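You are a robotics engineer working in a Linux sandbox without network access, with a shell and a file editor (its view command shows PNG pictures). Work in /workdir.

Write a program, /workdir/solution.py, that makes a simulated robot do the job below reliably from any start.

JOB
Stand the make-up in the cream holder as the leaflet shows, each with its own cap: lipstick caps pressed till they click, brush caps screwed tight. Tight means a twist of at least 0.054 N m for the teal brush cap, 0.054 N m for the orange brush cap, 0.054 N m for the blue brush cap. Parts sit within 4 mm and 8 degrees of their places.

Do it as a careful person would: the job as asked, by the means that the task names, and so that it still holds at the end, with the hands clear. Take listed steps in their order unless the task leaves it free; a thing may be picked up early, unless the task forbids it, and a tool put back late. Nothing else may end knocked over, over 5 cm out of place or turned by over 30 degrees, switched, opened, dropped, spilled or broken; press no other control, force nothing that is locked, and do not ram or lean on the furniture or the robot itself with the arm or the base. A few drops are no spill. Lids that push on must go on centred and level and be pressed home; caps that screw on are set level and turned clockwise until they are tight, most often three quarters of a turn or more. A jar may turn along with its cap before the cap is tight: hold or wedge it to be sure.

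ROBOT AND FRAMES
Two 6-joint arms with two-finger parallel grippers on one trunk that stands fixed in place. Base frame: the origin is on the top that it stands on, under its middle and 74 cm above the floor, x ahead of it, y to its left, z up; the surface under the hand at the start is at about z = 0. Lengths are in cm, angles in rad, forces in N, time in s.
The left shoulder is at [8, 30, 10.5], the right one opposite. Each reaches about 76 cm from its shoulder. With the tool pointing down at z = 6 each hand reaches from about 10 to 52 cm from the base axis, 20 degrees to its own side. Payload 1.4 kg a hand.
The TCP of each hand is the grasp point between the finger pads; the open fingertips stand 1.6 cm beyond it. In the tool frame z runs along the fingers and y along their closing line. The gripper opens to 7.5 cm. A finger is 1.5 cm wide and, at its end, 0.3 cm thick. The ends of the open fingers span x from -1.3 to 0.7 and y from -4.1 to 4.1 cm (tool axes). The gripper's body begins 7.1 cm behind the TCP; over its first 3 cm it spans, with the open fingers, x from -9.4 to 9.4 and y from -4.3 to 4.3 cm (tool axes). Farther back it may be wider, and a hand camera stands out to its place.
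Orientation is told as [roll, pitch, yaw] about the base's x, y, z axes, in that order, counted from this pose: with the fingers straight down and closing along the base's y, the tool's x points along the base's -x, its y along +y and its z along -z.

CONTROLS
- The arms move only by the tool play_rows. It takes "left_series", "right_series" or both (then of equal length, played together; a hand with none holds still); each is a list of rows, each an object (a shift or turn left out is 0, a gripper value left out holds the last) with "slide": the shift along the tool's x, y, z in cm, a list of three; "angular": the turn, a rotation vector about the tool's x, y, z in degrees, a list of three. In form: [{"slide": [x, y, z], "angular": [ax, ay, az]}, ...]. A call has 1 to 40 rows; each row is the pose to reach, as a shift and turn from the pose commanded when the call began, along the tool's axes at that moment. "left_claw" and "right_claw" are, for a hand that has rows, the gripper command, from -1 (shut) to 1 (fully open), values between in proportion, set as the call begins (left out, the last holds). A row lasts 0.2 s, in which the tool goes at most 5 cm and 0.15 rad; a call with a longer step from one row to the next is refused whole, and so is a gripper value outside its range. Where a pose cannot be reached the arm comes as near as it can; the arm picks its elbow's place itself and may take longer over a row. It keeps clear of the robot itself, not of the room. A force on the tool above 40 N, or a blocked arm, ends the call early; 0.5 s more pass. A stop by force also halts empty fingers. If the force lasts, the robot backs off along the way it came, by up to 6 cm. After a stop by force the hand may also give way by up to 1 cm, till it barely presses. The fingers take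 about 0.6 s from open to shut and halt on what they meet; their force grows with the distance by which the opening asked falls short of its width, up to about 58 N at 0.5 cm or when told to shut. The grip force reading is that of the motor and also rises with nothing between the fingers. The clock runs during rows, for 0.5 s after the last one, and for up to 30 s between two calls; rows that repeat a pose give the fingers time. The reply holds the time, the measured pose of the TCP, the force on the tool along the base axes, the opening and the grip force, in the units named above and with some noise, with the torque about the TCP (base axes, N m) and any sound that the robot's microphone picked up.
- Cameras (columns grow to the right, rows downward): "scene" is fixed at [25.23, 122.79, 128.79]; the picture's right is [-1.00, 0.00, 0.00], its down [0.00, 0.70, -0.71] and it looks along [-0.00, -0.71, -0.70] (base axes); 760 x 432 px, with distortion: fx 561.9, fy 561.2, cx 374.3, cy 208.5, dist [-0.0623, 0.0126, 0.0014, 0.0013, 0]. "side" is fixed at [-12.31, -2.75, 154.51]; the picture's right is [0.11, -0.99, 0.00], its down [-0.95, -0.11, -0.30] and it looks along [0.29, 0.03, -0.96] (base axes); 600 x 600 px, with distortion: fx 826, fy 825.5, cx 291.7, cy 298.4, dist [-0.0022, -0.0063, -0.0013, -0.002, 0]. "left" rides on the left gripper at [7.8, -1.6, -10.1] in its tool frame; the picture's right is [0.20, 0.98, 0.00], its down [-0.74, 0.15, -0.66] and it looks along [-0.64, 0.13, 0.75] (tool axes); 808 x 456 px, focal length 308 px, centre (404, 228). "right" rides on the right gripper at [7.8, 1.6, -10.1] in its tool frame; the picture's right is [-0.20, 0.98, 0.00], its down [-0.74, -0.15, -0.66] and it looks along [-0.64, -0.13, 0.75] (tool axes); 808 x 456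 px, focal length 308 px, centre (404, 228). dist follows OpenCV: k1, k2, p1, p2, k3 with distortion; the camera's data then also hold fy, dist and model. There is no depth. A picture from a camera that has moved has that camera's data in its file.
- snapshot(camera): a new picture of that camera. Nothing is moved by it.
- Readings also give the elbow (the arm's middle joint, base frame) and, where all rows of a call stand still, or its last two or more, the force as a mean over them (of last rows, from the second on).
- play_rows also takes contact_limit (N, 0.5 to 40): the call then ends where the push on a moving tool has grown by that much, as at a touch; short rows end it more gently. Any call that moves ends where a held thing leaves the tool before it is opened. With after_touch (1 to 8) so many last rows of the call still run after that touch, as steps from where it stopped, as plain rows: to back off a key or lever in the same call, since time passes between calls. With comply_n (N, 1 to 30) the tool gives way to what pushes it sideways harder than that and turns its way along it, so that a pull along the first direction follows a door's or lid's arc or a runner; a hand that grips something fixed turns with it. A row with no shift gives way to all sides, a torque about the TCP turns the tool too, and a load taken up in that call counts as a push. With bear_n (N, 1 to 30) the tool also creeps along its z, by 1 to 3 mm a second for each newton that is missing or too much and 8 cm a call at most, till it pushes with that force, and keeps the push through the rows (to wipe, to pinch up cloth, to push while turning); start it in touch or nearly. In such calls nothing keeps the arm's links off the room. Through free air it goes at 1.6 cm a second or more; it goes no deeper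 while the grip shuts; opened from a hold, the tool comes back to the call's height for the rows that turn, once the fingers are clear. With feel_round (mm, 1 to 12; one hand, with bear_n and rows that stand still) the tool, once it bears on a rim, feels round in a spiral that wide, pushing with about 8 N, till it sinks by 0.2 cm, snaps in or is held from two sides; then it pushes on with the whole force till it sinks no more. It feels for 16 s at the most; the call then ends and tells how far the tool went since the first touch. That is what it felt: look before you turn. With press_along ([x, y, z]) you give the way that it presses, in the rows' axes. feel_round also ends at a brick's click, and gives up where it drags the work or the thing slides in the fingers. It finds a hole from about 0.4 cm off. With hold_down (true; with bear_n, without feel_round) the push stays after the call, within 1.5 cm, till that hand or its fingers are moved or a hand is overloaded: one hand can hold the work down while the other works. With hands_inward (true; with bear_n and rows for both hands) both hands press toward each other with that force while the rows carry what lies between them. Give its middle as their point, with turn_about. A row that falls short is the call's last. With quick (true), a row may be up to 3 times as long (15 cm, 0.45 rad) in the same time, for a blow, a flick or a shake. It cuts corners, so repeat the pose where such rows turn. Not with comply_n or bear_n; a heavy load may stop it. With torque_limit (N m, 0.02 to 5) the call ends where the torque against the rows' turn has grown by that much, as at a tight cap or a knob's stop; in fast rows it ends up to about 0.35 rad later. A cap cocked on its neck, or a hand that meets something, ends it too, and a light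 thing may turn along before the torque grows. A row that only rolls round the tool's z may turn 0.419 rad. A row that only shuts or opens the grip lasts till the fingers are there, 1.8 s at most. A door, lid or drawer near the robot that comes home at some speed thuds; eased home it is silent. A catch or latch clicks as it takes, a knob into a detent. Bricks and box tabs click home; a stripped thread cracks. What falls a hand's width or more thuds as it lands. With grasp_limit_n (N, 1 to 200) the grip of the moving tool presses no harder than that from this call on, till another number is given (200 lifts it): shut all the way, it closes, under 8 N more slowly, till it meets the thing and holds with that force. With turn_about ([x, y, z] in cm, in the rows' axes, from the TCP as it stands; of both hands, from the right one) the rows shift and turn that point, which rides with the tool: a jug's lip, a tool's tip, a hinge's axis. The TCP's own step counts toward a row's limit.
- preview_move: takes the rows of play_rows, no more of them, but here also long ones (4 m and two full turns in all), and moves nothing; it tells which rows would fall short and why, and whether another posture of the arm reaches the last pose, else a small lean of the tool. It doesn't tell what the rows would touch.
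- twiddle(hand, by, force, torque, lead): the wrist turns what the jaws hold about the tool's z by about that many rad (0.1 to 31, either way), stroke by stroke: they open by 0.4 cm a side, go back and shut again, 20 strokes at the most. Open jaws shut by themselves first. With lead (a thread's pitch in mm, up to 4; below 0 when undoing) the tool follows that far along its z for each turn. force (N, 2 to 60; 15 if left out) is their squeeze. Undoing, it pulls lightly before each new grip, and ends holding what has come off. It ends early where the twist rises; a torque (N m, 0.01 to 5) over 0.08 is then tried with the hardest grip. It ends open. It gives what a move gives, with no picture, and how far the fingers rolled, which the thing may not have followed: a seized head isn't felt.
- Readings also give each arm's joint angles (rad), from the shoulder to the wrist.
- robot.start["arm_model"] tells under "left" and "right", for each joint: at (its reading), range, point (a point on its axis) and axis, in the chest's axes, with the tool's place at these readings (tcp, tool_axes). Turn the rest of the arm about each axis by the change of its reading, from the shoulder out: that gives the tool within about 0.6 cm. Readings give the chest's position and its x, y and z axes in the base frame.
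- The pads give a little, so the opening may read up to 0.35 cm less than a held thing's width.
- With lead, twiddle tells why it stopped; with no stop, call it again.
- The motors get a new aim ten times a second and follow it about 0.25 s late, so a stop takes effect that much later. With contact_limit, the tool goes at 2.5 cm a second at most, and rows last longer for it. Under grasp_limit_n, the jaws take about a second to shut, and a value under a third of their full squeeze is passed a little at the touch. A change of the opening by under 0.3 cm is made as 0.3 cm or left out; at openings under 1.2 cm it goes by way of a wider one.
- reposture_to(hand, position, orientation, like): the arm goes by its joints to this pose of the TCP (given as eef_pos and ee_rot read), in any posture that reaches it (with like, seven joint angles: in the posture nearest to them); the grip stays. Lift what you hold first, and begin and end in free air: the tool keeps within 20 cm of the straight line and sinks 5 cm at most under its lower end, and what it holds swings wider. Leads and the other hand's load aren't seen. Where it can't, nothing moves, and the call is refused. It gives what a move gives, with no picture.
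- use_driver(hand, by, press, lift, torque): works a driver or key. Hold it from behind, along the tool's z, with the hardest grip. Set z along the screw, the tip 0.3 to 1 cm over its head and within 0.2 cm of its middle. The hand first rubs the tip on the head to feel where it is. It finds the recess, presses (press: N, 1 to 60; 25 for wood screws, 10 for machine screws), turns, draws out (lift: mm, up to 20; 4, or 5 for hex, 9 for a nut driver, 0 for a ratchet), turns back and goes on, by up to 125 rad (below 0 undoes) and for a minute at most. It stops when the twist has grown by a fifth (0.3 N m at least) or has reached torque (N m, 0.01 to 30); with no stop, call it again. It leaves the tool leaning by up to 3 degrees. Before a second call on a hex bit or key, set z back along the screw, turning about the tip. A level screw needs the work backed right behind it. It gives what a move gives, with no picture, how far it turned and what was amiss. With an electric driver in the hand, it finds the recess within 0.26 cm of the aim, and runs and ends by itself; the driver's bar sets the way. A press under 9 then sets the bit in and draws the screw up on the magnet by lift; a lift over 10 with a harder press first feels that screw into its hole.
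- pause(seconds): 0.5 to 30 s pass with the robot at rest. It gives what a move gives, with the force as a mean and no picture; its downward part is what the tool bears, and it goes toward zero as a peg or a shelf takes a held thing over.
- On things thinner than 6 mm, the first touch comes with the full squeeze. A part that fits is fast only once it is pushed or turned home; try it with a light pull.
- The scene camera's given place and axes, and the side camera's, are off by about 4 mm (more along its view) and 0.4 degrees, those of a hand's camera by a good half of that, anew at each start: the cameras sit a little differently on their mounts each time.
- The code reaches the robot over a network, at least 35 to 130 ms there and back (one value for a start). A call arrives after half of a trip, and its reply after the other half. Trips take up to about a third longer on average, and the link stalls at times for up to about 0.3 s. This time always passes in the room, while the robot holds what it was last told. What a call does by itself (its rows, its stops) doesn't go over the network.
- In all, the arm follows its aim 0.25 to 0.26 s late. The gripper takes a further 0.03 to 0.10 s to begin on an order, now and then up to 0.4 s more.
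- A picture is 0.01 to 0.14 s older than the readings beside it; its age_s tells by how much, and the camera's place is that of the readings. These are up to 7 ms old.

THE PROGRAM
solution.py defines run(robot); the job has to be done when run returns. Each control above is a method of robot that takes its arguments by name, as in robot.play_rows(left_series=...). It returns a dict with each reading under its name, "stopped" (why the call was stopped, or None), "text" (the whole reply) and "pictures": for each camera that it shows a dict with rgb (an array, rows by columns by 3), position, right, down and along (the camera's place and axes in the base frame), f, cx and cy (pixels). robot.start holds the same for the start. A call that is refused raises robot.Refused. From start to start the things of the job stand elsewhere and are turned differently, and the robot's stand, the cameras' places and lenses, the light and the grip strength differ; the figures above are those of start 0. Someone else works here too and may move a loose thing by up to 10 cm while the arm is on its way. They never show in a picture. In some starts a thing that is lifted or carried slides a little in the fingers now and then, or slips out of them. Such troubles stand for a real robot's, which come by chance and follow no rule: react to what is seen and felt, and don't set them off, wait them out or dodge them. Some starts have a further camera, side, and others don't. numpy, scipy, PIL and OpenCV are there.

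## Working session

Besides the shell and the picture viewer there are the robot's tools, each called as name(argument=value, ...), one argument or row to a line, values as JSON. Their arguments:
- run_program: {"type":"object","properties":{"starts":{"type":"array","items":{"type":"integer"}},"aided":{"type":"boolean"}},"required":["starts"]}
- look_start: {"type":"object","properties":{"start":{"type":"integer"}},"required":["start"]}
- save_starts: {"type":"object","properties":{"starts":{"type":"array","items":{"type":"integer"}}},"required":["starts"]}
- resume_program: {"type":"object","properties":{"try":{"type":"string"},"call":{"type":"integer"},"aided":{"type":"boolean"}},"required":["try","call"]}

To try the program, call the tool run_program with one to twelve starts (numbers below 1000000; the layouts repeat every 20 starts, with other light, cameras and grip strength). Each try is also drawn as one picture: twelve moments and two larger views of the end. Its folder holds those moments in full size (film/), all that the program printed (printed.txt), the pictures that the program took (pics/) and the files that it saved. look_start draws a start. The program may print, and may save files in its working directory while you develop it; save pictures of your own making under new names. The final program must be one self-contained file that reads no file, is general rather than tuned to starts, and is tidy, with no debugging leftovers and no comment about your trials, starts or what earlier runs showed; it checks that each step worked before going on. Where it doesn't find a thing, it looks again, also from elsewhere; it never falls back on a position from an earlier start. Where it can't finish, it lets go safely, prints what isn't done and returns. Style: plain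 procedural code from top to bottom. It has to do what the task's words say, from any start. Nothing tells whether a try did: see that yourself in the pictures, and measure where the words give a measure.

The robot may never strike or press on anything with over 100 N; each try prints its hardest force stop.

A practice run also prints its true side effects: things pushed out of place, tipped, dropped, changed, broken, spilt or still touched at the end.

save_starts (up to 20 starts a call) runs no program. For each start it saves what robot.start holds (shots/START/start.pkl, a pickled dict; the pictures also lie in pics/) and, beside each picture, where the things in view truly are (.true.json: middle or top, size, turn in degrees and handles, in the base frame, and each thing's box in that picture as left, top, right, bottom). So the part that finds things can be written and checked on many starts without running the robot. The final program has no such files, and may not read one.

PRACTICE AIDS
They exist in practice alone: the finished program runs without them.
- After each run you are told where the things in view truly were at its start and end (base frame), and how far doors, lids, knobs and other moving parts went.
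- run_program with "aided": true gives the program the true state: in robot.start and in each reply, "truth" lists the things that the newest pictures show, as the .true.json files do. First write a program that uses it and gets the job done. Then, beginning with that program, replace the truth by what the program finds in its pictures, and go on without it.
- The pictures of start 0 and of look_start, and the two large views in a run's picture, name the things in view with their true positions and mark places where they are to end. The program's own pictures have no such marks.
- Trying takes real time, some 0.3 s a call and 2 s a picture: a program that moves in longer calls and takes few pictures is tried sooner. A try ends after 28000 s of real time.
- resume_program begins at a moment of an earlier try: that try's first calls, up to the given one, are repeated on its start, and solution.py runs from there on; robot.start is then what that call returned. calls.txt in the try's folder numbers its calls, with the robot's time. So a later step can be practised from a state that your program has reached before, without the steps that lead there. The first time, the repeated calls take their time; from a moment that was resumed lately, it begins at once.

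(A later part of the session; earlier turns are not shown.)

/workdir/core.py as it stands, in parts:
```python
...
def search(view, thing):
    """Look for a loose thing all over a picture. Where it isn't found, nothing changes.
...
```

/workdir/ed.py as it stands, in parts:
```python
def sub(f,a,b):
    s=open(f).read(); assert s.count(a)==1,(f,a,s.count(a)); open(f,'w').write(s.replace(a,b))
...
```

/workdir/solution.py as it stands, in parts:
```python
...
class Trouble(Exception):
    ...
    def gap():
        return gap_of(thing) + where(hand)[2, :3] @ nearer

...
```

```bash
cd /workdir && grep -n 'WRONG\|relid:0.00' runs/026_start3310/notes.txt | cut -c1-90 | head; grep -c 'WRONG' runs/026*/notes.txt | tr '\n' ' '; echo; grep -c 'touch' runs/026*/notes.txt | tr '\n' ' '
```

```text
430:[517] WRONG COLOUR red lipstick cap
runs/026_start3004/notes.txt:0 runs/026_start3107/notes.txt:1 runs/026_start3209/notes.txt:0 runs/026_start3310/notes.txt:1 runs/026_start3412/notes.txt:1 runs/026_start3514/notes.txt:1 runs/026_start3615/notes.txt:0 runs/026_start3716/notes.txt:1 runs/026_start3819/notes.txt:0 runs/026_start3903/notes.txt:1 runs/026_start4008/notes.txt:0 runs/026_start4117/notes.txt:0 
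runs/026_start3004/notes.txt:0 runs/026_start3107/notes.txt:0 runs/026_start3209/notes.txt:0 runs/026_start3310/notes.txt:0 runs/026_start3412/notes.txt:0 runs/026_start3514/notes.txt:0 runs/026_start3615/notes.txt:0 runs/026_start3716/notes.txt:0 runs/026_start3819/notes.txt:0 runs/026_start3903/notes.txt:0 runs/026_start4008/notes.txt:0 runs/026_start4117/notes.txt:0 
```

```bash
cd /workdir && cat > t30.py <<'EOF'
import glob,re,numpy as np,collections
G=collections.defaultdict(list)
for f in sorted(glob.glob('runs/02[01356]*/notes.txt')):
    last=None
    for l in open(f):
        mm=re.search(r'grasp \w+ (.*?) \[',l)
        if mm: kind=mm.group(1)
        mm=re.search(r'lowered \S+ \[(.*?)\].*?F\[(.*?)\]',l)
        if mm: last=(float(mm.group(1).split()[2]),float(mm.group(2).split(',')[2]),'w' if 'wiggled' in l else '')
        mm=re.search(r'seated (\S+) \[(.*?)\]',l)
        if mm and last: G[kind].append((*last,float(mm.group(2).split()[2]),f[5:-10].replace('_start','/'))); last=None
for k,v in G.items():
    print(k,len(v),np.percentile([x[0] for x in v],[0,5,50,90,95]).round(2)); print('   ',sorted(v)[-7:])
EOF
python t30.py; grep -h WRONG runs/026*/notes.txt; sed -n 425,440p runs/026_start3310/notes.txt | sed -E 's/ (te|bl|or|pi|pu)(bot|bru|lip|lid):[0-9.]+//g; s/ M\[.*//; s/ +/ /g' | cut -c1-130
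```

```text
bottle 96 [-0.17 -0.11 -0.03  0.05  0.08]
    [(0.06, 7.6, '', -0.05, '026/3004'), (0.07, 1.6, '', 0.02, '021/194'), (0.1, 3.4, '', 0.05, '026/3716'), (0.19, 1.8, '', 0.06, '021/151'), (0.2, 0.3, '', 0.01, '020/44'), (0.26, 5.5, '', 0.06, '020/23'), (0.27, 0.4, '', 0.04, '020/8')]
brush cap 97 [-0.16 -0.09  0.03  0.11  0.15]
    [(0.14, 5.4, '', -0.21, '020/44'), (0.15, 3.1, '', 0.05, '021/172'), (0.16, 3.5, '', -0.03, '026/3004'), (0.18, 3.7, '', -0.18, '021/24'), (0.37, 8.5, 'w', -0.38, '026/3004'), (0.62, 8.2, 'w', 0.0, '021/89'), (0.62, 11.2, 'w', 1.07, '026/3004')]
lipstick 96 [-0.21 -0.08  0.02  0.13  0.15]
    [(0.15, 0.1, '', 0.26, '026/3107'), (0.15, 4.4, '', 0.19, '021/130'), (0.16, 0.3, '', 0.2, '020/125'), (0.18, 3.0, '', 0.2, '026/3412'), (0.18, 3.5, '', 0.24, '021/172'), (0.21, 3.5, '', 0.16, '023/0'), (0.27, 3.7, 'w', 0.27, '021/151')]
lipstick cap 96 [-0.59 -0.25 -0.08  0.04  0.08]
    [(0.08, 0.4, '', -0.38, '021/215'), (0.08, 10.6, '', -0.29, '026/3107'), (0.09, 6.5, '', -0.19, '025/2319'), (0.1, 6.3, '', 0.02, '021/236'), (0.12, 4.0, '', -0.38, '021/194'), (0.16, 5.3, '', -0.18, '020/8'), (0.22, 5.7, '', -0.06, '026/4117')]
[481] WRONG COLOUR red lipstick cap
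[517] WRONG COLOUR red lipstick cap
[524] WRONG COLOUR purple lipstick
[512] WRONG COLOUR red lipstick cap
[372] WRONG COLOUR purple lipstick
[117] WRONG COLOUR pink lipstick
[510] steer [ 0.02 -0. 0.04] 0.3
[512] look l [-0.03 -0.02 0.02] [-0. 0. -0.] hohol:0.91 relid:0.73
[512] lowered 1.06 [-0. 0.02 1.18] lean 0.2 F[-0.7, -0.4, -0.3]
[514] look l [-0.01 0.01 0.03] [ 0. 0. -0.] hohol:0.93 relid:0.66
[514] lowered -0.42 [-0.07 0.04 -0.03] lean 0.4 F[-0.4, -0.4, 1.5]
[517] WRONG COLOUR red lipstick cap
[517] look l [ 0.08 -0.01 -0.02] [-0.1 -0.1 0.1] hohol:0.92 relid:0.68
[517] seated 0.6463414634146342 [-0.01 -0. 0.18] lean 0.8
[518] grasp red lipstick cap [ 1.2 96.1 12. ]
[520] look r [ 0.02 -0.02 -0.02] [-0.1 0. -0. ] relid:0.63
[520] grasp red lipstick cap [ 0.2 12.3 12. ]
[522] look r [-0.14 0.04 0.05] [ 0.1 0.1 -0.1] hohol:0.90 relip:0.65 relid:0.81
[524] look r [-0.03 -0. -0.03] [ 0.1 -0. 0.1] hohol:0.89 relip:0.69 relid:0.82
[524] steer [ 0.11 0.18 -0.13] 0.4
[526] look r [ 0.03 0.02 -0.02] [-0. -0.1 0.1] hohol:0.80 relip:0.87 relid:0.78
[526] steer [-0.06 0.03 0.03] 0.2
```

```bash
cd /workdir && ls && cat fin.py && cat lint.py && cat ed.py && wc -l src/* && cat src/4_job.py
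```

```text
build.py
cache
colstat.py
core.py
cs.py
dbg.py
dev.py
ed.py
fin.py
final24.py
good20.py
h1.py
h2.py
hs.py
kin.py
lint.py
off.py
old18.py
pas.pkl
pas.py
pics
pp.py
rp.py
runs
shots
solution.py
src
src_021
st.py
start0
t1.py
t10.py
t11.py
t12.py
t13.py
t14.py
t15.py
t16.py
t17.py
t18.py
t19.py
t2.py
t20.py
t21.py
t22.py
t23.py
t24.py
t25.py
t26.py
t27.py
t28.py
t29.py
t3.py
t30.py
t4.py
t5.py
t6.py
t7.py
t8.py
t9.py
tints.pkl
util.py
v
v1.py
v2.py
var.py
variant.py
vis0.py
x1.py
x2.py
xh.py
xs.py
import glob,re
core=''.join(open(f).read() for f in sorted(glob.glob('/workdir/src/[0-9]_*.py')))
out=''.join(l for l in core.splitlines(True) if not re.match(r'\s*note\(',l))
open('/workdir/solution.py','w').write(out)
compile(out,'solution.py','exec')
for i,l in enumerate(out.split('\n'),1):
    if len(l)>120: print('long',i,len(l),l.strip()[:70])
print(len(out.split('\n')),'lines', [w for w in ('note(','felt(','offs(','open(') if w in out])
import ast,collections,builtins
src=open('/workdir/solution.py').read(); t=ast.parse(src)
loads=collections.Counter(n.id for n in ast.walk(t) if isinstance(n,ast.Name) and isinstance(n.ctx,ast.Load))
tops=set()
for n in t.body:
    if isinstance(n,(ast.FunctionDef,ast.ClassDef)): tops.add(n.name)
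    elif isinstance(n,ast.Assign): tops|={m.id for x in n.targets for m in ast.walk(x) if isinstance(m,ast.Name)}
    elif isinstance(n,(ast.Import,ast.ImportFrom)): tops|={a.asname or a.name for a in n.names}
print('unused top:',[x for x in tops if not loads[x]])
for f in t.body:
    if isinstance(f,ast.FunctionDef):
        st={n.id for n in ast.walk(f) if isinstance(n,ast.Name) and isinstance(n.ctx,ast.Store)}|{n.arg for n in ast.walk(f) if isinstance(n,ast.arg)}|{n.name for n in ast.walk(f) if isinstance(n,(ast.FunctionDef,ast.ExceptHandler)) and n is not f and n.name}
        ld={n.id for n in ast.walk(f) if isinstance(n,ast.Name) and isinstance(n.ctx,ast.Load)}
        u=st-ld-{'_'}; und=ld-st-tops-set(dir(builtins)); sh=st&tops
        if u or und or sh: print(f.name,'unused',u,'undefined',und,'shadows',sh)
def sub(f,a,b):
    s=open(f).read(); assert s.count(a)==1,(f,a,s.count(a)); open(f,'w').write(s.replace(a,b))
def between(f,a,b,new):
    s=open(f).read(); i=s.index(a); j=s.index(b,i+1) if b else len(s); open(f,'w').write(s[:i]+new+s[j:])
M,S,V,J='src/1_model.py','src/2_see.py','src/3_move.py','src/4_job.py'
  423 src/1_model.py
  419 src/2_see.py
  173 src/3_move.py
  478 src/4_job.py
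 1493 total


# ---------------------------------------------------------------- finding the things

def viewpoint(hand, x, y, z=16.0, turn=0.0):
    point = np.array([x, y, z])
    return within_reach(hand, tool_at(point, bearing(hand, point) + turn, 0))


def park(hand):
    travel(hand, viewpoint(hand, 24, 39 * job.arms[hand].side, 16), opening=7.5)


def work_with(hand):
    """One hand works at a time, while the other waits at its side."""
    if job.working not in (None, hand):
        park(job.working)
    job.working = hand


def tour(hand):
    """Places from which to look over this hand's side of the table."""
    side = job.arms[hand].side
    return [(x, where('holder')[1, 3] + (20 + y) * side) for x, y in (
        (37, 0), (32, 3), (27, 0), (23, -3), (41, -4), (30, -7), (36, 8), (25, 8), (21, 3), (33, -2))]


def forget(thing):
    thing.parent, thing.last, thing.sightings = None, None, 0


def survey(hand):
    """Find the holder, which also tells the arm's offsets, and then the things on this hand's side."""
    work_with(hand)
    side, holder = job.arms[hand].side, job.things['holder']
    expected = holder.last
    forget(holder)
    for number, (x, y) in enumerate(((25, 13), (30, 7), (23, 3), (21, 18), (36, 6), (31, -3), (34, 16), (24, -7))):
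        spot = np.array([x, y * side])
        if expected is not None:
            ahead = bearing(hand, expected) + (-1) ** number * 0.9
            spot = expected - 5 * np.array([np.cos(ahead), np.sin(ahead)])
        glide(hand, viewpoint(hand, *spot, 17))
        look(hand, [holder])
        expected = holder.last
        if not (holder.match and holder_shows()):
            forget(holder)
        if holder.sightings > 1:
            break
    else:
        raise Trouble('the holder was not found')
    own = [thing for thing in job.things.values() if thing.hand == hand and thing is not holder]
    for x, y in tour(hand):
        glide(hand, viewpoint(hand, x, y))
        look(hand, own)
        for thing in own:
            if thing.match == 0 and thing.sightings < 2:
                forget(thing)
        if all(thing.sightings > 1 for thing in own):
            break


def check_holder(hand):
    """If the holder wasn't in its place in the last picture, rise and look for it from round about."""
    if holder_shows():
        return
    holder, middle = job.things['holder'], where('holder')[:2, 3]
    for step in ((-3, 0), (-9, 6), (-9, -6), (3, -7), (3, 7), (-13, 0), (-3, 12), (-3, -12), (7, 0)):
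        x, y = middle + step
        travel(hand, viewpoint(hand, np.clip(x, 18, job.far - 4), y, 18))
        look(hand)
        if holder.match and holder_shows():
            raise Trouble('the holder was not where it had been')
    raise Trouble('the holder was not found')


def skyline():
    """The height of the tallest thing in the holder."""
    return max(where(thing.name)[2, 3] + thing.high for thing in known() if 'holder' in chain(thing.name))


def in_seat(hand, thing):
    """Look at a thing's seat from a few sides, and tell whether the thing is down in it.

    One that isn't there counts as lost, and one that is stuck higher up as loose.
    """
    spot = seated(thing, 0)[:2, 3]
    for turn in (0, 0.8, -0.8):
        ahead = bearing(hand, spot) + turn
        travel(hand, viewpoint(hand, *(spot - 3 * np.array([np.cos(ahead), np.sin(ahead)])), 14, turn), opening=7.5)
        put(thing, *seat_of(thing), RELEASED)
        view = look(hand)
        note('in seat?', thing.match, offs(thing))
        if (thing.match or 0) > 0.6 and has_colour(view, thing, screens(hand)) is not False:
            if -1.0 < gap_of(thing) < 0.8:
                return True
            put(thing, 'base', where(thing.name), [0.2, 0.2, 0.2, DEG, DEG, DEG])
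            return False
    thing.parent, thing.last = None, spot
    return False


def find_again(hand, thing):
    """Look for a lost thing round the place where it was last, then all over this hand's side."""
    work_with(hand)
    spots = tour(hand)
    if thing.last is not None:
        spots = [thing.last + step for step in ((0, 0), (-5, 4), (-5, -4), (4, -6), (4, 6))] + spots
    for x, y in spots:
        travel(hand, viewpoint(hand, np.clip(x, 18, job.far - 4), y, 14), opening=7.5)
        look(hand, [thing])
        if thing.parent:
            return
    if not in_seat(hand, thing) and not thing.parent:
        raise Trouble('it was not found')


# ---------------------------------------------------------------- choosing grips

def seat_of(thing):
    """What a thing belongs in or on, and its pose in that frame."""
    if thing.kind in ('bottle', 'lipstick'):
        return 'holder', pose([*(BOTTLES | LIPSTICKS)[thing.colour], SOCKET_FLOOR])
    owner = job.things[thing.colour + (' lipstick' if thing.kind == 'lid' else ' bottle')]
    return owner.name, pose((owner.parts[0].high + thing.stand_off) * UP)


def entry_of(thing):
    """The height over its seat at which a thing's lower end meets the top of what takes it."""
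    owner, seat = seat_of(thing)
    return job.things[owner].parts[-1].high - seat[2, 3] - thing.low


def gap_of(thing):
    """How high a thing is over its seat."""
    owner, seat = seat_of(thing)
    return (inverse(where(owner) @ seat) @ where(thing.name))[2, 3]


def seated(thing, heading, height=0.0):
    """The pose of a thing at some height over its seat."""
    owner, seat = seat_of(thing)
    T = where(owner) @ seat
    if thing.kind == 'bottle':
        heading += wrapped(yaw_of(T) - heading, np.pi / 2)
    return pose(T[:3, 3] + height * UP, heading * UP)


def best_placing(hand, thing, grip):
    """The cost and the heading of the handiest way to seat a thing whose pose in the tool is grip."""
    body, points = gripper(hand, thing.width + 1.2), clutter(thing.name, seat_of(thing)[0], 'holder')
    heights = (0, entry_of(thing) + 1)
    return min((awkwardness(hand, [seated(thing, heading, height) @ inverse(grip) for height in heights], body, points),
                heading) for heading in headings(hand, thing, seated(thing, 0)))


def best_grasp(hand, thing):
    """The heading and tilt that suit both the picking and the seating of a thing."""
    T, body, points = where(thing.name), gripper(hand, thing.width + 1.8), clutter(thing.name)
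    point, heights = apply(T, thing.pinch * UP), (0, 1.5 - thing.low)
    options = []
    for tilt in np.arange(4, 41, 4) * DEG:
        cost, heading = min((awkwardness(hand, [tool_at(point + height * UP, heading, tilt) for height in heights],
                                         body, points), heading) for heading in headings(hand, thing, T))
        cost += best_placing(hand, thing, inverse(tool_at(thing.pinch * UP, 0, tilt)))[0] + 3 * tilt ** 2
        options.append((cost, heading, tilt))
        if cost > min(options)[0] + 0.3 and min(options)[0] < 1:
            break
    note('grasp', thing.name, np.round(np.array(min(options)) / [1, DEG, DEG], 1))
    return min(options)[1:]


def best_stroke(hand, cap):
    """The worth, the tilt and the first and last heading of the best clockwise stroke on a cap."""
    point = apply(seated(cap, 0), cap.pinch * UP)
    body, points = gripper(hand, cap.width + 1.4), clutter(cap.name, seat_of(cap)[0], 'holder')
    options = [(-9.0, 0.0, 0.0, 0.0)]
    for tilt in np.arange(0, 33, 4) * DEG:
        free = []
        for heading in bearing(hand, point) + np.arange(90, -91, -10) * DEG:
            tool = tool_at(point, heading, tilt)
            fine = posture(hand, tool)[1] > 3 * DEG and clearance(tool, body, points) > 0.6
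            free = (free + [heading])[-13:] if fine else []
            if free:
                turn = abs(wrapped((free[0] + heading) / 2 - bearing(hand, point)))
                options.append((free[0] - heading - 2 * tilt - 0.05 * turn, tilt, free[0], heading))
    return max(options)


# ---------------------------------------------------------------- the steps

def steer(hand, aim, point, within):
    """Look and correct till a point of the tool is within some cm of where aim() wants it."""
    for number in range(7):
        look(hand)
        tool, target = where(hand), aim()
        error = apply(target, point) - apply(tool, point)
        turn = np.linalg.norm(difference(tool, target)[3:])
        note('steer', error.round(2), round(turn / DEG, 1))
        if np.hypot(*error[:2]) < within * (1 + number / 5) and abs(error[2]) < 0.35 and turn < 2 * DEG:
            return
        if np.hypot(*error[:2]) > 2.5 or turn > 25 * DEG:
            raise Trouble('the goal has moved')
        settle(hand, target)


def gripping(hand, thing):
    return abs(job.arms[hand].opening - thing.width) < 0.45


def pick(hand, thing):
    """Take a standing thing by its upper part and lift it."""
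    def aim(height):
        T = where(thing.name)
        turn = wrapped(yaw_of(T) - heading, np.pi / 2) if thing.kind == 'bottle' else 0
        return within_reach(hand, tool_at(apply(T, thing.pinch * UP) + height * UP, heading + turn, tilt))

    above = thing.high - thing.pinch + 1.3
    for _ in range(4):
        planned = where(thing.name)
        heading, tilt = best_grasp(hand, thing)
        travel(hand, aim(max(above + 1.5, 10.5 - planned[2, 3] - thing.pinch)), opening=thing.width + 1.8,
               grasp_limit_n=20)
        look(hand)
        if not thing.match:
            raise Trouble('it is not where it was')
        change = difference(planned, where(thing.name))
        if np.hypot(*change[:2]) < 1.2 and abs(change[5]) < 0.2:
            break
    glide(hand, aim(above), pace=1)
    steer(hand, lambda: aim(above), PINCH, 0.3)
    glide(hand, aim(0), pace=1, contact_limit=12)
    steer(hand, lambda: aim(0), PINCH, 0.16)
    T = inverse(where(hand)) @ where(thing.name)
    thing.home = where(thing.name)
    set_opening(hand, 0)
    note('grip', felt(hand))
    if not gripping(hand, thing):
        raise Trouble('the grip missed')
    grip = pose(T[:3, 3] * [1, 0, 1], np.arctan2(T[0, 2], T[2, 2]) * Y_AXIS)
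    fit_grip(take_picture(hand), thing, grip)
    note('regrip', thing.match, difference(grip, inverse(where(hand)) @ where(thing.name))[:3].round(2))
    glide(hand, raised(where(hand), 1.5 - thing.low), pace=1)
    look(hand)


def insert(hand, thing):
    """Carry a thing to its seat and lower it.

    Its distance from the camera is known least well. Where it catches on the rim, that height
    tells the distance; it is then lifted and aimed anew.
    """
    def grip():
        return pose(nearer) @ inverse(where(hand)) @ where(thing.name)

    def tip():
        return apply(grip(), thing.low * UP)

    def aim(height, aside=(0, 0)):
        return within_reach(hand, seated(thing, heading, height) @ pose([*aside, 0]) @ inverse(grip()), tip())

    def gap():
        return gap_of(thing) + where(hand)[2, :3] @ nearer

    entry, nearer = entry_of(thing), np.zeros(3)
    for _ in range(4):
        planned = seated(thing, 0)
        heading = best_placing(hand, thing, grip())[1]
        travel(hand, aim(max(entry + 3.5, skyline() + 1.2 - planned[2, 3] - thing.low)))
        look(hand)
        if not gripping(hand, thing):
            raise Trouble('it has left the fingers')
        check_holder(hand)
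        change = difference(planned, seated(thing, 0))
        if np.hypot(*change[:2]) < 1.2 and abs(change[5]) < 0.2:
            break
    glide(hand, aim(entry + 1), pace=1)
    for aside in ((0, 0), (0, 0), (0, 0), (0.2, 0), (-0.2, 0), (0, 0.2), (0, -0.2)):
        steer(hand, lambda: aim(entry + 0.9, aside), tip(), 0.08)
        check_holder(hand)
        hover = job.arms[hand].sent
        for _ in range(8):
            height = max(gap() - 1.6, -0.7)
            glide(hand, aim(height, aside), pace=0.4)
            look(hand)
            note('lowered', round(height, 2), offs(thing), felt(hand))
            if height < -0.3 or gap() > height + 0.6:
                break
        if 0.3 < gap() < 1.25:
            settle(hand, aim(-0.5))
            look(hand)
            note('lowered', -0.5, offs(thing), felt(hand), 'wiggled')
        if not gripping(hand, thing):
            raise Trouble('it has left the fingers')
        if gap() < 1.0:
            return
        if abs(gap() - entry) < 0.8:
            sight = unit(mount(hand)[:3, 3] - tip())
            nearer = nearer + sight * (entry - 0.1 - gap()) / (where(hand)[2, :3] @ sight)
            note('touch', nearer.round(2))
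        go_back(hand, hover)
    raise Trouble('it does not go into its place')


def press(hand):
    """Push straight down, harder and harder, till a click is heard; then take the push off."""
    arm = job.arms[hand]
    set_opening(hand, 0, grasp_limit_n=40)
    start, sent = arm.read, arm.sent
    down = start[:3, :3] @ -where(hand)[2, :3]
    force = np.zeros(3)
    for _ in range(14):
        if job.clicked or force[2] > 31:
            break
        target = pose(arm.read[:3, 3] - start[:3, 3] + 0.8 * down + 0.1 * force * [1, 1, 0]) @ start
        if any(play(hand, [moved(arm.read, difference(arm.read, target) / 2)] + [target] * 3)):
            break
        force = np.array(job.reply.get(hand + '_mean force', job.reply[hand + '_wrist_force']))
        note('press', force, (arm.read[:3, 3] - start[:3, 3]).round(2), job.clicked)
    go_back(hand, sent)
    note('eased', felt(hand))
    if not job.clicked:
        raise Trouble('it did not click')


def let_go(hand, thing):
    """Open the fingers, rise, and make sure that the thing stands in its seat."""
    set_opening(hand, thing.width + 1.4)
    put(thing, *seat_of(thing), RELEASED)
    glide(hand, raised(where(hand), thing.high - thing.pinch + 2), pace=1)
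    look(hand)
    note('seated', thing.match, offs(thing))
    if not ((thing.match and -1.0 < gap_of(thing) < 0.5) or in_seat(hand, thing)):
        raise Trouble('it is not in its seat')
    if thing.parent == 'holder':
        put(thing, *seat_of(thing), STANDING)


def twists(hand, path):
    """Follow a path of readings in short calls, and tell the twist about the upright after each."""
    for k in range(0, len(path) - 1, 4):
        rows = path[k + 1:k + 5]
        stopped, short = play(hand, rows + rows[-1:], start=path[k], torque_limit=TWIST)
        if stopped and 'torque' not in stopped:
            raise Trouble(stopped)
        if short:
            return
        yield np.inf if stopped else job.reply[hand + '_torque'][2]


def screw(cap):
    """Turn a cap clockwise, stroke by stroke, till it twice resists with well over the twist asked for.

    A stroke with open fingers tells beforehand what the wrist reads when it turns nothing.
    """
    def aim(heading, height=0.0):
        return tool_at(apply(seated(cap, 0, height), cap.pinch * UP), heading, tilt)

    def arc(start, end, step, height):
        angles = np.linspace(start, end, 4 * int(abs(end - start) / step / 4 + 1) + 1)
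        return [reading_for(hand, aim(heading, height * (k > 0))) for k, heading in enumerate(angles)]

    strokes = {hand: best_stroke(hand, cap) for hand in HANDS}
    hand = max(HANDS, key=lambda hand: strokes[hand][0] + 0.5 * (hand == job.working))
    _, tilt, first, last = strokes[hand]
    note('stroke', hand, np.round(np.array(strokes[hand]) / DEG))
    if first - last < 25 * DEG:
        raise Trouble('there is no room to turn it')
    work_with(hand)
    above = cap.high - cap.pinch + 1.5
    travel(hand, within_reach(hand, aim(first, above + 1.5)), opening=cap.width + 1.4, grasp_limit_n=28)
    steer(hand, lambda: within_reach(hand, aim(first, above)), PINCH, 0.3)
    check_holder(hand)
    glide(hand, aim(first), pace=1, contact_limit=12)
    steer(hand, lambda: aim(first), PINCH, 0.25)
    idle = min(np.median([0, *twists(hand, arc(first, last, 4 * DEG, 0))]), 0.2)
    note('idle', idle)
    resisted = 0
    for _ in range(int(6 * np.pi / (first - last))):
        play_through(hand, arc(heading_of(where(hand)), first, 6 * DEG, 0))
        steer(hand, lambda: aim(first), PINCH, 0.2)
        set_opening(hand, 0)
        if not gripping(hand, cap):
            raise Trouble('the grip missed')
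        for twist in twists(hand, arc(first, last, 4 * DEG, -0.6)):
            resisted = resisted + 1 if twist - idle > 1.6 * TWIST else 0
            note('twist', twist, resisted, felt(hand))
            if resisted == 2:
                break
        set_opening(hand, cap.width + 1.4)
        put(cap, *seat_of(cap), [0.03, 0.03, 0.3, 0.01, 0.01, 0.01])
        if resisted == 2:
            break
    glide(hand, raised(where(hand), above + 0.5), pace=1)
    look(hand)
    note('screwed', cap.match, offs(cap))
    if resisted < 2 or (cap.match and gap_of(cap) > -cap.stand_off / 2):
        raise Trouble('it is not screwed down')


def put_back(hand, thing):
    """Set a held thing down where it was taken."""
    def aim(height):
        return within_reach(hand, raised(thing.home, height) @ inverse(where(thing.name)) @ where(hand))

    travel(hand, aim(1.5 - thing.low))
    steer(hand, lambda: aim(1.5 - thing.low), PINCH, 0.1)
    glide(hand, aim(-0.4), pace=0.5)
    set_opening(hand, thing.width + 1.8)
    put(thing, 'base', thing.home, [0.3, 0.3, 0.1, 0.002, 0.002, 0.1])
    glide(hand, raised(where(hand), thing.high - thing.pinch + 2), pace=1)


def fit_in(thing):
    """One try at bringing a thing to its seat, from whatever state it is in, and closing it."""
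    hand = thing.hand
    if not thing.parent:
        find_again(hand, thing)
    if thing.parent != seat_of(thing)[0]:
        work_with(hand)
        if thing.parent == 'base':
            pick(hand, thing)
        job.clicked = False
        insert(hand, thing)
        if thing.kind == 'lid':
            press(hand)
        let_go(hand, thing)
    if thing.kind == 'brush':
        screw(thing)


def recover(thing):
    """After trouble, keep a thing that is still held. Else open, rise and see whether it is in its seat."""
    hand = job.working
    if not thing.parent or (thing.parent == hand and gripping(hand, thing)):
        return
    thing.last = where(thing.name)[:2, 3]
    thing.parent = None
    set_opening(hand, thing.width + 1.8)
    glide(hand, raised(where(hand), max(14 - where(hand)[2, 3], 0)))
    if np.hypot(*(thing.last - seated(thing, 0)[:2, 3])) < 1.5 and in_seat(hand, thing):
        if thing.kind == 'lid' and not job.clicked:
            put(thing, 'base', where(thing.name), [0.2, 0.2, 0.2, DEG, DEG, DEG])


def attempt(label, step, *arguments):
    """Run a step and tell whether it went well."""
    try:
        step(*arguments)
        return True
    except (Trouble, job.robot.Refused) as trouble:
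        print(f'Trouble with the {label}: {trouble}.')
        note('TROUBLE', step.__name__, trouble)
        return False


def run(robot):
    set_up(robot)
    for hand in HANDS:
        fit_mount(hand, develop(robot.start['pictures'][hand]))
    if all(any(attempt('survey', survey, hand) for _ in range(2)) for hand in ('right', 'left')):
        points = clutter()
        job.far, job.wide = min(points[:, 0].max() + 1, FARTHEST), points[:, 1].max() + 4
        job.things['holder'].done = True
    for kind in ('bottle', 'brush', 'lipstick', 'lid'):
        for thing in job.things.values():
            if thing.kind != kind or not job.things[seat_of(thing)[0]].done:
                continue
            for _ in range(5):
                thing.done = attempt(thing.name, fit_in, thing)
                if thing.done:
                    break
                attempt(thing.name, recover, thing)
            if thing.parent in HANDS:
                attempt(thing.name, put_back, thing.parent, thing)
    attempt('hand', park, job.working)
    undone = [thing.name for thing in job.things.values() if not thing.done and thing.kind != 'holder']
    print('Not done: ' + ', '.join(undone) if undone else 'All done.')
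```

```bash
cd /workdir && cp -r src src_026 && python - <<'E'
from ed import *
sub(J,"    for aside in ((0, 0), (0, 0), (0, 0), (0.2, 0), (-0.2, 0), (0, 0.2), (0, -0.2)):\n","    for number, aside in enumerate(((0, 0), (0, 0), (0, 0), (0.2, 0), (-0.2, 0), (0, 0.2), (0, -0.2))):\n")
sub(J,"        if gap() < 1.0:\n","        if gap() < (0.5 if thing.kind == 'brush' and number < 2 else 1.0):\n")
E
python fin.py && python lint.py && sed -n 1,430p solution.py
```

```text
1477 lines []
unused top: ['run']
"""Stand the make-up in the holder as the leaflet shows and close each piece with its own cap.

Units are cm, rad and N, and poses are 4 x 4 matrices. The arms' readings are off by degrees, so
one filter estimates the joints' offsets, the camera mounts and the poses of all things by fitting
their outlines to the pictures of the hand cameras. Every move is aimed with that estimate.
"""
import re
from types import SimpleNamespace

import cv2
import numpy as np
from scipy.spatial import ConvexHull

DEG = np.pi / 180
X_AXIS, Y_AXIS, UP = np.eye(3)
HANDS = ('left', 'right')

# The leaflet: each colour's socket, seen from above with the square sockets at the back.
BOTTLES = {'teal': (-5.4, 2.7), 'blue': (5.4, 2.7), 'orange': (0.0, 2.7)}
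LIPSTICKS = {'red': (-5.4, -2.7), 'pink': (0.0, -2.7), 'purple': (5.4, -2.7)}

# The kit's colours in log-chroma space: range of hue in degrees, and usual saturation.
COLOURS = {'teal': (-178, -137, 1.0), 'blue': (-137, -102, 1.0), 'purple': (-102, -45, 0.7),
           'pink': (-40, 11, 0.5), 'red': (11, 42, 1.0), 'orange': (42, 72, 1.0), 'gold': (68, 95, 0.8)}

HOLDER_TOP = 3.0
SOCKET_FLOOR = 1.2
TRAY_FLOOR = 0.4
RACK_TOP = 5.0
FARTHEST = 47.0

# Corners of a finger in the tool frame, y counted outward from its pad.
FINGER = np.array([[0.564, 0, 1.436], [0.51, 0.27, 1.59], [0.525, 0.744, -1.128],
                   [0.521, 2.86, -6.184], [-0.246, 0, 1.849], [-1.802, 0, 0.234],
                   [-5.39, 0.238, -3.798]])
PINCH = np.array([-0.1, 0.0, 1.3])
JOINTS = [0, 1, 3, 4, 5, 6]
BASE_PLAY = 0.14 * DEG
GRAZING = 0.15
GLOSS = 0.5
EDGE_NOISE = 0.7
EDGE_BIAS = 0.4
TWIST = 0.06

# How far a thing may be off its seat (shift and turn): just after its release, and once it stands there.
RELEASED = [0.05, 0.05, 0.3, 1.5 * DEG, 1.5 * DEG, 2 * DEG]
STANDING = [0.06, 0.06, 0.02, 0.3 * DEG, 0.3 * DEG, 2 * DEG]

job = SimpleNamespace()


class Trouble(Exception):
    """A step didn't work out."""


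# ---------------------------------------------------------------- geometry

def unit(v):
    return v / (np.linalg.norm(v, axis=-1, keepdims=True) + 1e-12)


def pose(shift=(0, 0, 0), turn=(0, 0, 0)):
    T = np.eye(4)
    T[:3, :3] = cv2.Rodrigues(np.array(turn, float))[0]
    T[:3, 3] = shift
    return T


def inverse(T):
    back = np.eye(4)
    back[:3, :3] = T[:3, :3].T
    back[:3, 3] = -T[:3, 3] @ T[:3, :3]
    return back


def apply(T, points):
    return np.asarray(points, float) @ T[:3, :3].T + T[:3, 3]


def difference(A, B):
    """Shift and turn, along the base axes, that take pose A to pose B."""
    return np.r_[B[:3, 3] - A[:3, 3], cv2.Rodrigues(B[:3, :3] @ A[:3, :3].T)[0].ravel()]


def moved(T, step):
    """Pose T after a shift and a turn about its own origin, along the base axes."""
    after = pose(turn=step[3:]) @ T
    after[:3, 3] = T[:3, 3] + step[:3]
    return after


def raised(T, height):
    return pose(height * UP) @ T


def yaw_of(T):
    return np.arctan2(T[1, 0], T[0, 0])


def wrapped(angle, period=2 * np.pi):
    return (angle + period / 2) % period - period / 2


def hull(points):
    """The faces of a convex body, as rows of outward normal and offset."""
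    return np.unique(ConvexHull(points).equations.round(5), axis=0)


def outside(faces, points):
    """How far the points lie outside a convex body."""
    return (points @ faces[:, :3].T + faces[:, 3]).max(-1)


def behind(faces, eye, points):
    """Which points a convex body hides from the eye."""
    start = faces[:, :3] @ eye + faces[:, 3]
    rate = (points - eye) @ faces[:, :3].T
    cut = -start / np.where(abs(rate) < 1e-9, 1e-9, rate)
    enter = np.where(rate < 0, cut, 0).max(1)
    return enter < np.minimum(np.where(rate >= 0, cut, 1).min(1), 1)


# ---------------------------------------------------------------- shapes

def contour(half, z, square, middle=(0, 0), gap=0.14):
    """Points on a level square or circle, and its outward normals there."""
    if square:
        hx, hy = np.broadcast_to(half, 2)
        points, normals = [], []
        for normal, out, side in ((X_AXIS, hx, hy), (Y_AXIS, hy, hx), (-X_AXIS, hx, hy), (-Y_AXIS, hy, hx)):
            along = np.linspace(0.15 - side, side - 0.15, int(2 * round(side, 1) / gap))
            points.append(normal * out + np.outer(along, np.cross(UP, normal)))
            normals.append(np.tile(normal, (len(along), 1)))
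        points, normals = np.vstack(points), np.vstack(normals)
    else:
        angle = np.linspace(0, 2 * np.pi, int(2 * np.pi * round(half, 1) / gap), endpoint=False)
        normals = np.c_[np.cos(angle), np.sin(angle), 0 * angle]
        points = normals * half
    return points + [*middle, z], normals


def prism(colour, half, low, high, square=False, bevel=0.0, ends=(0, 1), sides=True, sheen=0.0):
    """An upright box or cylinder: its convex body and the edges that show in a picture.

    An edge point is a row of place, tangent and the normals of the two faces that meet there.
    A glossy cylinder mirrors its surroundings along its sides, and so looks narrower by its sheen.
    """
    edges = [np.zeros((0, 12))]
    for end in ends:
        points, normals = contour(half - bevel, (low + bevel, high - bevel)[end], square)
        lid = np.tile(UP if end else -UP, (len(points), 1))
        edges.append(np.c_[points, np.cross(UP, normals), lid, normals])
    heights = np.linspace(low + 0.2, high - 0.2, max(2, int(round(high - low, 1) / 0.17)))
    signs = [(1, 1), (1, -1), (-1, 1), (-1, -1)]
    if square:
        corners = np.array(signs) * (half - 0.04)
        for sx, sy in signs * sides:
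            x, y = np.multiply((sx, sy), half - bevel)
            edges.append(np.array([[x, y, z, *UP, sx, 0, 0, 0, sy, 0] for z in heights]))
    else:
        angle = np.arange(12) * np.pi / 6
        corners = np.c_[np.cos(angle), np.sin(angle)] * (half - 0.04)
    faces = hull([[*corner, z] for corner in corners for z in (low + 0.04, high - 0.04)])
    skin = np.vstack([contour(half + 0.1 * square, z, square, gap=0.5)[0] for z in (high, high - 0.7)])
    walls = heights if sides and not square else []
    return SimpleNamespace(colour=colour, half=half, low=low, high=high, square=square, bevel=bevel, sheen=sheen,
                           faces=faces, skin=skin, edges=np.vstack(edges), walls=walls)


def marking(colour, half, z, square=False, middle=(0, 0)):
    """A line on a level face, as rows of place, tangent and direction towards its colour."""
    points, normals = contour(half, z, square, middle, gap=0.2 if half > 1 else 0.14)
    return colour, np.c_[points, np.cross(UP, normals), -normals]


def holder_shape():
    rims = [marking('gold', 1.31 if colour == 'orange' else 1.76, HOLDER_TOP, True, at)
            for colour, at in BOTTLES.items()]
    rims += [marking('gold', 1.37, HOLDER_TOP, False, at) for at in LIPSTICKS.values()]
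    block = prism(None, np.array([8.25, 5.25]), 0, HOLDER_TOP, square=True, ends=(), sides=False)
    return dict(kind='holder', parts=[block], marks=rims)


def bottle_shape(colour):
    half, shoulder, pinch = (0.95, 5.6, 3.9) if colour == 'orange' else (1.4, 3.4, 2.6)
    return dict(kind='bottle', width=2 * half, pinch=pinch, marks=[],
                parts=[prism(colour, half, 0, shoulder, square=True, bevel=0.11),
                       prism(None, 0.62, shoulder, shoulder + 1, bevel=0.12)])


def lipstick_shape(colour):
    return dict(kind='lipstick', width=1.62, pinch=3.5,
                marks=[marking(None, 0.82, 2.6), marking(colour, 0.65 if colour == 'pink' else 0.72, 5.21)],
                parts=[prism(colour, 1.0, 0, 2.6, bevel=0.03, sheen=0.05), prism('gold', 0.81, 2.6, 5.2, ends=()),
                       prism(colour, 0.6, 5.2, 6.3, ends=(), sides=False)])


def lid_shape(colour):
    return dict(kind='lid', stand_off=0.2, width=2.0, pinch=2.3, marks=[],
                parts=[prism(colour, 1.0, 0, 4.2, bevel=0.125)])


def brush_shape(colour):
    stem = 4.3 if colour == 'orange' else 2.1
    return dict(kind='brush', stand_off=0.4, width=1.9, pinch=1.7, marks=[],
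                parts=[prism(colour, 0.92, 0, 3.4, bevel=0.125),
                       prism(None, 0.2, -stem, 0, ends=(), sides=False)])


def outline(thing, eye):
    """The lines of a thing that face the eye: rows of place, tangent and inward direction,
    and for each row the colour on its inner side (None where any edge will do).

    Faces seen at a flat angle mirror their surroundings: a bottle's then counts as background,
    and the top of a cap has no colour of its own.
    """
    rows, colours = [], []
    for colour, line in thing.marks:
        rows.append(line)
        colours += [colour] * len(line)
    for part in thing.parts:
        place, tangent, first, second = np.split(part.edges, 4, axis=1)
        sight = unit(eye - place)
        slants = np.array([(sight * first).sum(1), (sight * second).sum(1)])
        out = unit(np.cross(tangent, sight))
        out *= np.sign((out * (first + second)).sum(1))[:, None]
        crease = (slants > GRAZING).all(0) & (part.bevel < 0.12)
        place = place + part.bevel * np.where(crease[:, None], unit(first + second), out)
        keep = crease | ((slants > GRAZING * part.square).sum(0) == 1)
        rows.append(np.c_[place, tangent, -out][keep])
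        mirroring = (not part.square) & (slants[0] > 0) & (slants[0] < GLOSS)
        colours += [None if plain else part.colour for plain in (crease | mirroring)[keep]]
        if len(part.walls) and np.hypot(*eye[:2]) > 1.5 * part.half:
            spread = np.arccos(part.half / np.hypot(*eye[:2]))
            for angle in np.arctan2(eye[1], eye[0]) + np.array([spread, -spread]):
                normal = np.array([np.cos(angle), np.sin(angle), 0])
                side = (part.half - part.sheen) * normal
                rows.append(np.array([[*(side + z * UP), *UP, *-normal] for z in part.walls]))
                colours += [part.colour] * len(part.walls)
    rows = np.vstack(rows)
    length = np.linalg.norm(np.cross(rows[:, 3:6], unit(eye - rows[:, :3])), axis=1)
    keep = np.diff(np.cumsum(length) // 1, prepend=-1) > 0
    return rows[keep], np.array(colours, object)[keep]


def finger_outline(opening):
    """Rows of place, tangent and inward direction on the silhouettes of both fingers."""
    rows = []
    for a, b, count, inward in ((0, 1, 3, -UP), (1, 2, 12, -Y_AXIS), (2, 3, 12, -Y_AXIS),
                                (4, 5, 12, Y_AXIS), (5, 6, 12, Y_AXIS)):
        for share in np.linspace(0.15, 0.72, count):
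            place = FINGER[a] + share * (FINGER[b] - FINGER[a]) + opening / 2 * Y_AXIS
            rows.append(np.r_[place, FINGER[b] - FINGER[a], inward])
    return np.vstack([rows, rows * np.tile([1, -1, 1], 3)])


def finger_bodies(opening):
    """The corners of the convex pieces that make up the fingers and their rail."""
    tip = [[0.56, 0, 1.6], [0.52, 0.28, 1.6], [-0.3, 0, 1.8], [-0.3, 0.28, 1.8], [-1.8, 0, 0.25],
           [-1.8, 0.4, 0.25], [0.56, 0, -1.15], [0.53, 0.75, -1.15], [-3, 0, -1.15], [-3, 0.75, -1.15]]
    root = tip[6:] + [[0.56, 0, -7], [0.53, 3.1, -6.6], [-7.5, 0, -6.2], [-7.5, 2.9, -6.2]]
    rail = np.array([[x, y, z] for x in (-9.4, 1.0) for y in (-5, 5) for z in (-6.4, -10)])
    return [(np.array(piece) + opening / 2 * Y_AXIS) * [1, side, 1]
            for piece in (tip, root) for side in (1, -1)] + [rail]


# ---------------------------------------------------------------- arms

def forward(hand, angles):
    """The tool's pose for these joint angles, and how each joint shifts and turns it."""
    arm = job.arms[hand]
    T, axes, points = np.eye(4), [], []
    for axis, point, change in zip(arm.axes, arm.points, angles - arm.zero):
        axes.append(T[:3, :3] @ axis)
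        points.append(apply(T, point))
        step = pose(turn=axis * change)
        step[:3, 3] = point - step[:3, :3] @ point
        T = T @ step
    T = T @ arm.tool
    return T, np.c_[np.cross(axes, T[:3, 3] - points), axes].T


def solve(hand, target, angles):
    """Joint angles that put the tool at the target, or None where the arm is too short."""
    weight = np.array([1, 1, 1, 20, 20, 20])
    for _ in range(20):
        T, jacobian = forward(hand, angles)
        error = difference(T, target) * weight
        if abs(error).max() < 0.003:
            return angles
        J = jacobian * weight[:, None]
        step = np.linalg.solve(J.T @ J + 0.05 * np.eye(6), J.T @ error)
        angles = angles + step / max(1, abs(step).max() / 0.5)
    return None


def take_reading(reply):
    """Keep the readings of a reply. The first joint's link trails its motor within its play."""
    job.reply = reply
    for hand, arm in job.arms.items():
        roll, pitch, yaw = reply[hand + '_ee_rot']
        read = (pose(reply[hand + '_eef_pos'], yaw * UP) @ pose(turn=pitch * Y_AXIS)
                @ pose(turn=roll * X_AXIS) @ pose(turn=np.pi * Y_AXIS))
        angles = np.array(reply[hand + '_joint angles'])[JOINTS]
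        finer = solve(hand, read, angles)
        angles = angles if finer is None else finer
        arm.slack[0] = np.clip(arm.slack[0] - (angles[0] - arm.angles[0]), -BASE_PLAY, BASE_PLAY)
        arm.angles, arm.read, arm.opening = angles, read, reply[hand + '_gripper_width']


# ---------------------------------------------------------------- the estimate

def new_slot(sigma):
    """Six more numbers in the estimate."""
    size = len(job.state)
    job.state = np.r_[job.state, np.zeros(6)]
    job.cover = np.pad(job.cover, (0, 6))
    slot = np.arange(size, size + 6)
    loosen(slot, sigma)
    return slot


def loosen(slot, sigma, pivot=0.0):
    """Add doubt to six numbers. For a thing, the turns are about a point at some height on its axis."""
    spread = np.eye(6) * sigma
    spread[:3] -= pivot * np.cross(spread[3:].T, UP).T
    job.cover[np.ix_(slot, slot)] += spread @ spread.T


def put(thing, parent, T, sigma):
    """Forget what was known of a thing: it is now at T in the parent's frame, give or take sigma."""
    thing.parent, thing.anchor = parent, T
    job.state[thing.slot] = job.cover[thing.slot] = job.cover[:, thing.slot] = 0
    loosen(thing.slot, sigma, pivot_of(thing))


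def pivot_of(thing):
    return thing.pinch if thing.parent in HANDS else 0.0


def where(name, state=None):
    """The estimated true pose of a hand's tool or of a thing."""
    state = job.state if state is None else state
    if name == 'base':
        return np.eye(4)
    if name in HANDS:
        arm = job.arms[name]
        return foot(name, state) @ forward(name, arm.angles + arm.slack + state[arm.slot])[0]
    thing = job.things[name]
    change = state[thing.slot]
    return where(thing.parent, state) @ thing.anchor @ pose(change[:3], change[3:])


def foot(hand, state):
    """How an arm stands off its given place."""
    arm = job.arms[hand]
    return moved(pose(arm.points[0]), state[arm.foot_slot]) @ pose(-arm.points[0])


def mount(hand, state=None):
    arm = job.arms[hand]
    return moved(arm.mount, (job.state if state is None else state)[arm.mount_slot])


def camera(hand, state=None):
    return where(hand, state) @ mount(hand, state)


def chain(name):
    """A thing and all that it rides on."""
    if name == 'base' or name in HANDS:
        return [name]
    return [name] + chain(job.things[name].parent)


def known():
    return [thing for thing in job.things.values() if thing.parent]


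def new_arm(start, hand):
    """What is known of an arm beforehand. Its camera's mount is the given one, in the tool's frame."""
    model, chest = start['arm_model'][hand], np.array(start['chest position'])
    side = 1 if hand == 'left' else -1
    tool = pose(model['tcp'] + chest)
    u, _, vt = np.linalg.svd(np.transpose(model['tool_axes']))
    tool[:3, :3] = u @ vt
    lens = pose([7.75, -1.6 * side, -10.02])
    along = unit(np.array([-0.643, 0.1333 * side, 0.7543]))
    right = unit(np.cross(along, UP))
    lens[:3, :3] = np.c_[right, np.cross(along, right), along]
    zero = np.array(model['at'])[JOINTS]
    return SimpleNamespace(
        side=side, tool=tool, mount=lens, zero=zero, limits=np.array(model['range'])[JOINTS],
        axes=unit(np.array(model['axis'])[JOINTS]), points=np.array(model['point'])[JOINTS] + chest,
        angles=zero, seen_at=zero, slack=np.zeros(6), slot=new_slot(2 * DEG),
        foot_slot=new_slot([0.4, 0.4, 0.3, DEG, DEG, 0.001]), mount_slot=new_slot([0.22] * 3 + [0.25 * DEG] * 3))


def add_thing(name, hand, shape):
    """Add a thing that is yet to be found, and the hand that is to fetch it."""
    parts = shape['parts']
    job.things[name] = SimpleNamespace(
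        name=name, hand=hand, colour=parts[0].colour, **shape,
        low=min(part.low for part in parts), high=max(part.high for part in parts),
        parent=None, anchor=None, slot=new_slot(1.0), match=None, sightings=0, last=None, home=None, done=False)


def set_up(robot):
    job.robot, job.state, job.cover = robot, np.zeros(0), np.zeros((0, 0))
    job.far, job.wide = FARTHEST, 60.0
    job.working, job.clicked = None, False
    job.arms = {hand: new_arm(robot.start, hand) for hand in HANDS}
    job.things = {}
    add_thing('holder', 'left', holder_shape())
    for colour in BOTTLES:
        add_thing(f'{colour} bottle', 'left', bottle_shape(colour))
        add_thing(f'{colour} brush cap', 'right', brush_shape(colour))
    for colour in LIPSTICKS:
        add_thing(f'{colour} lipstick', 'left', lipstick_shape(colour))
        add_thing(f'{colour} lipstick cap', 'right', lid_shape(colour))
    take_reading(robot.start)
    for arm in job.arms.values():
        arm.sent = arm.read


# ---------------------------------------------------------------- pictures

def develop(picture):
    """A picture with the colour cast taken out against the grey gripper, and its lens."""
    rgb = picture['rgb'].astype(np.float32)
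```

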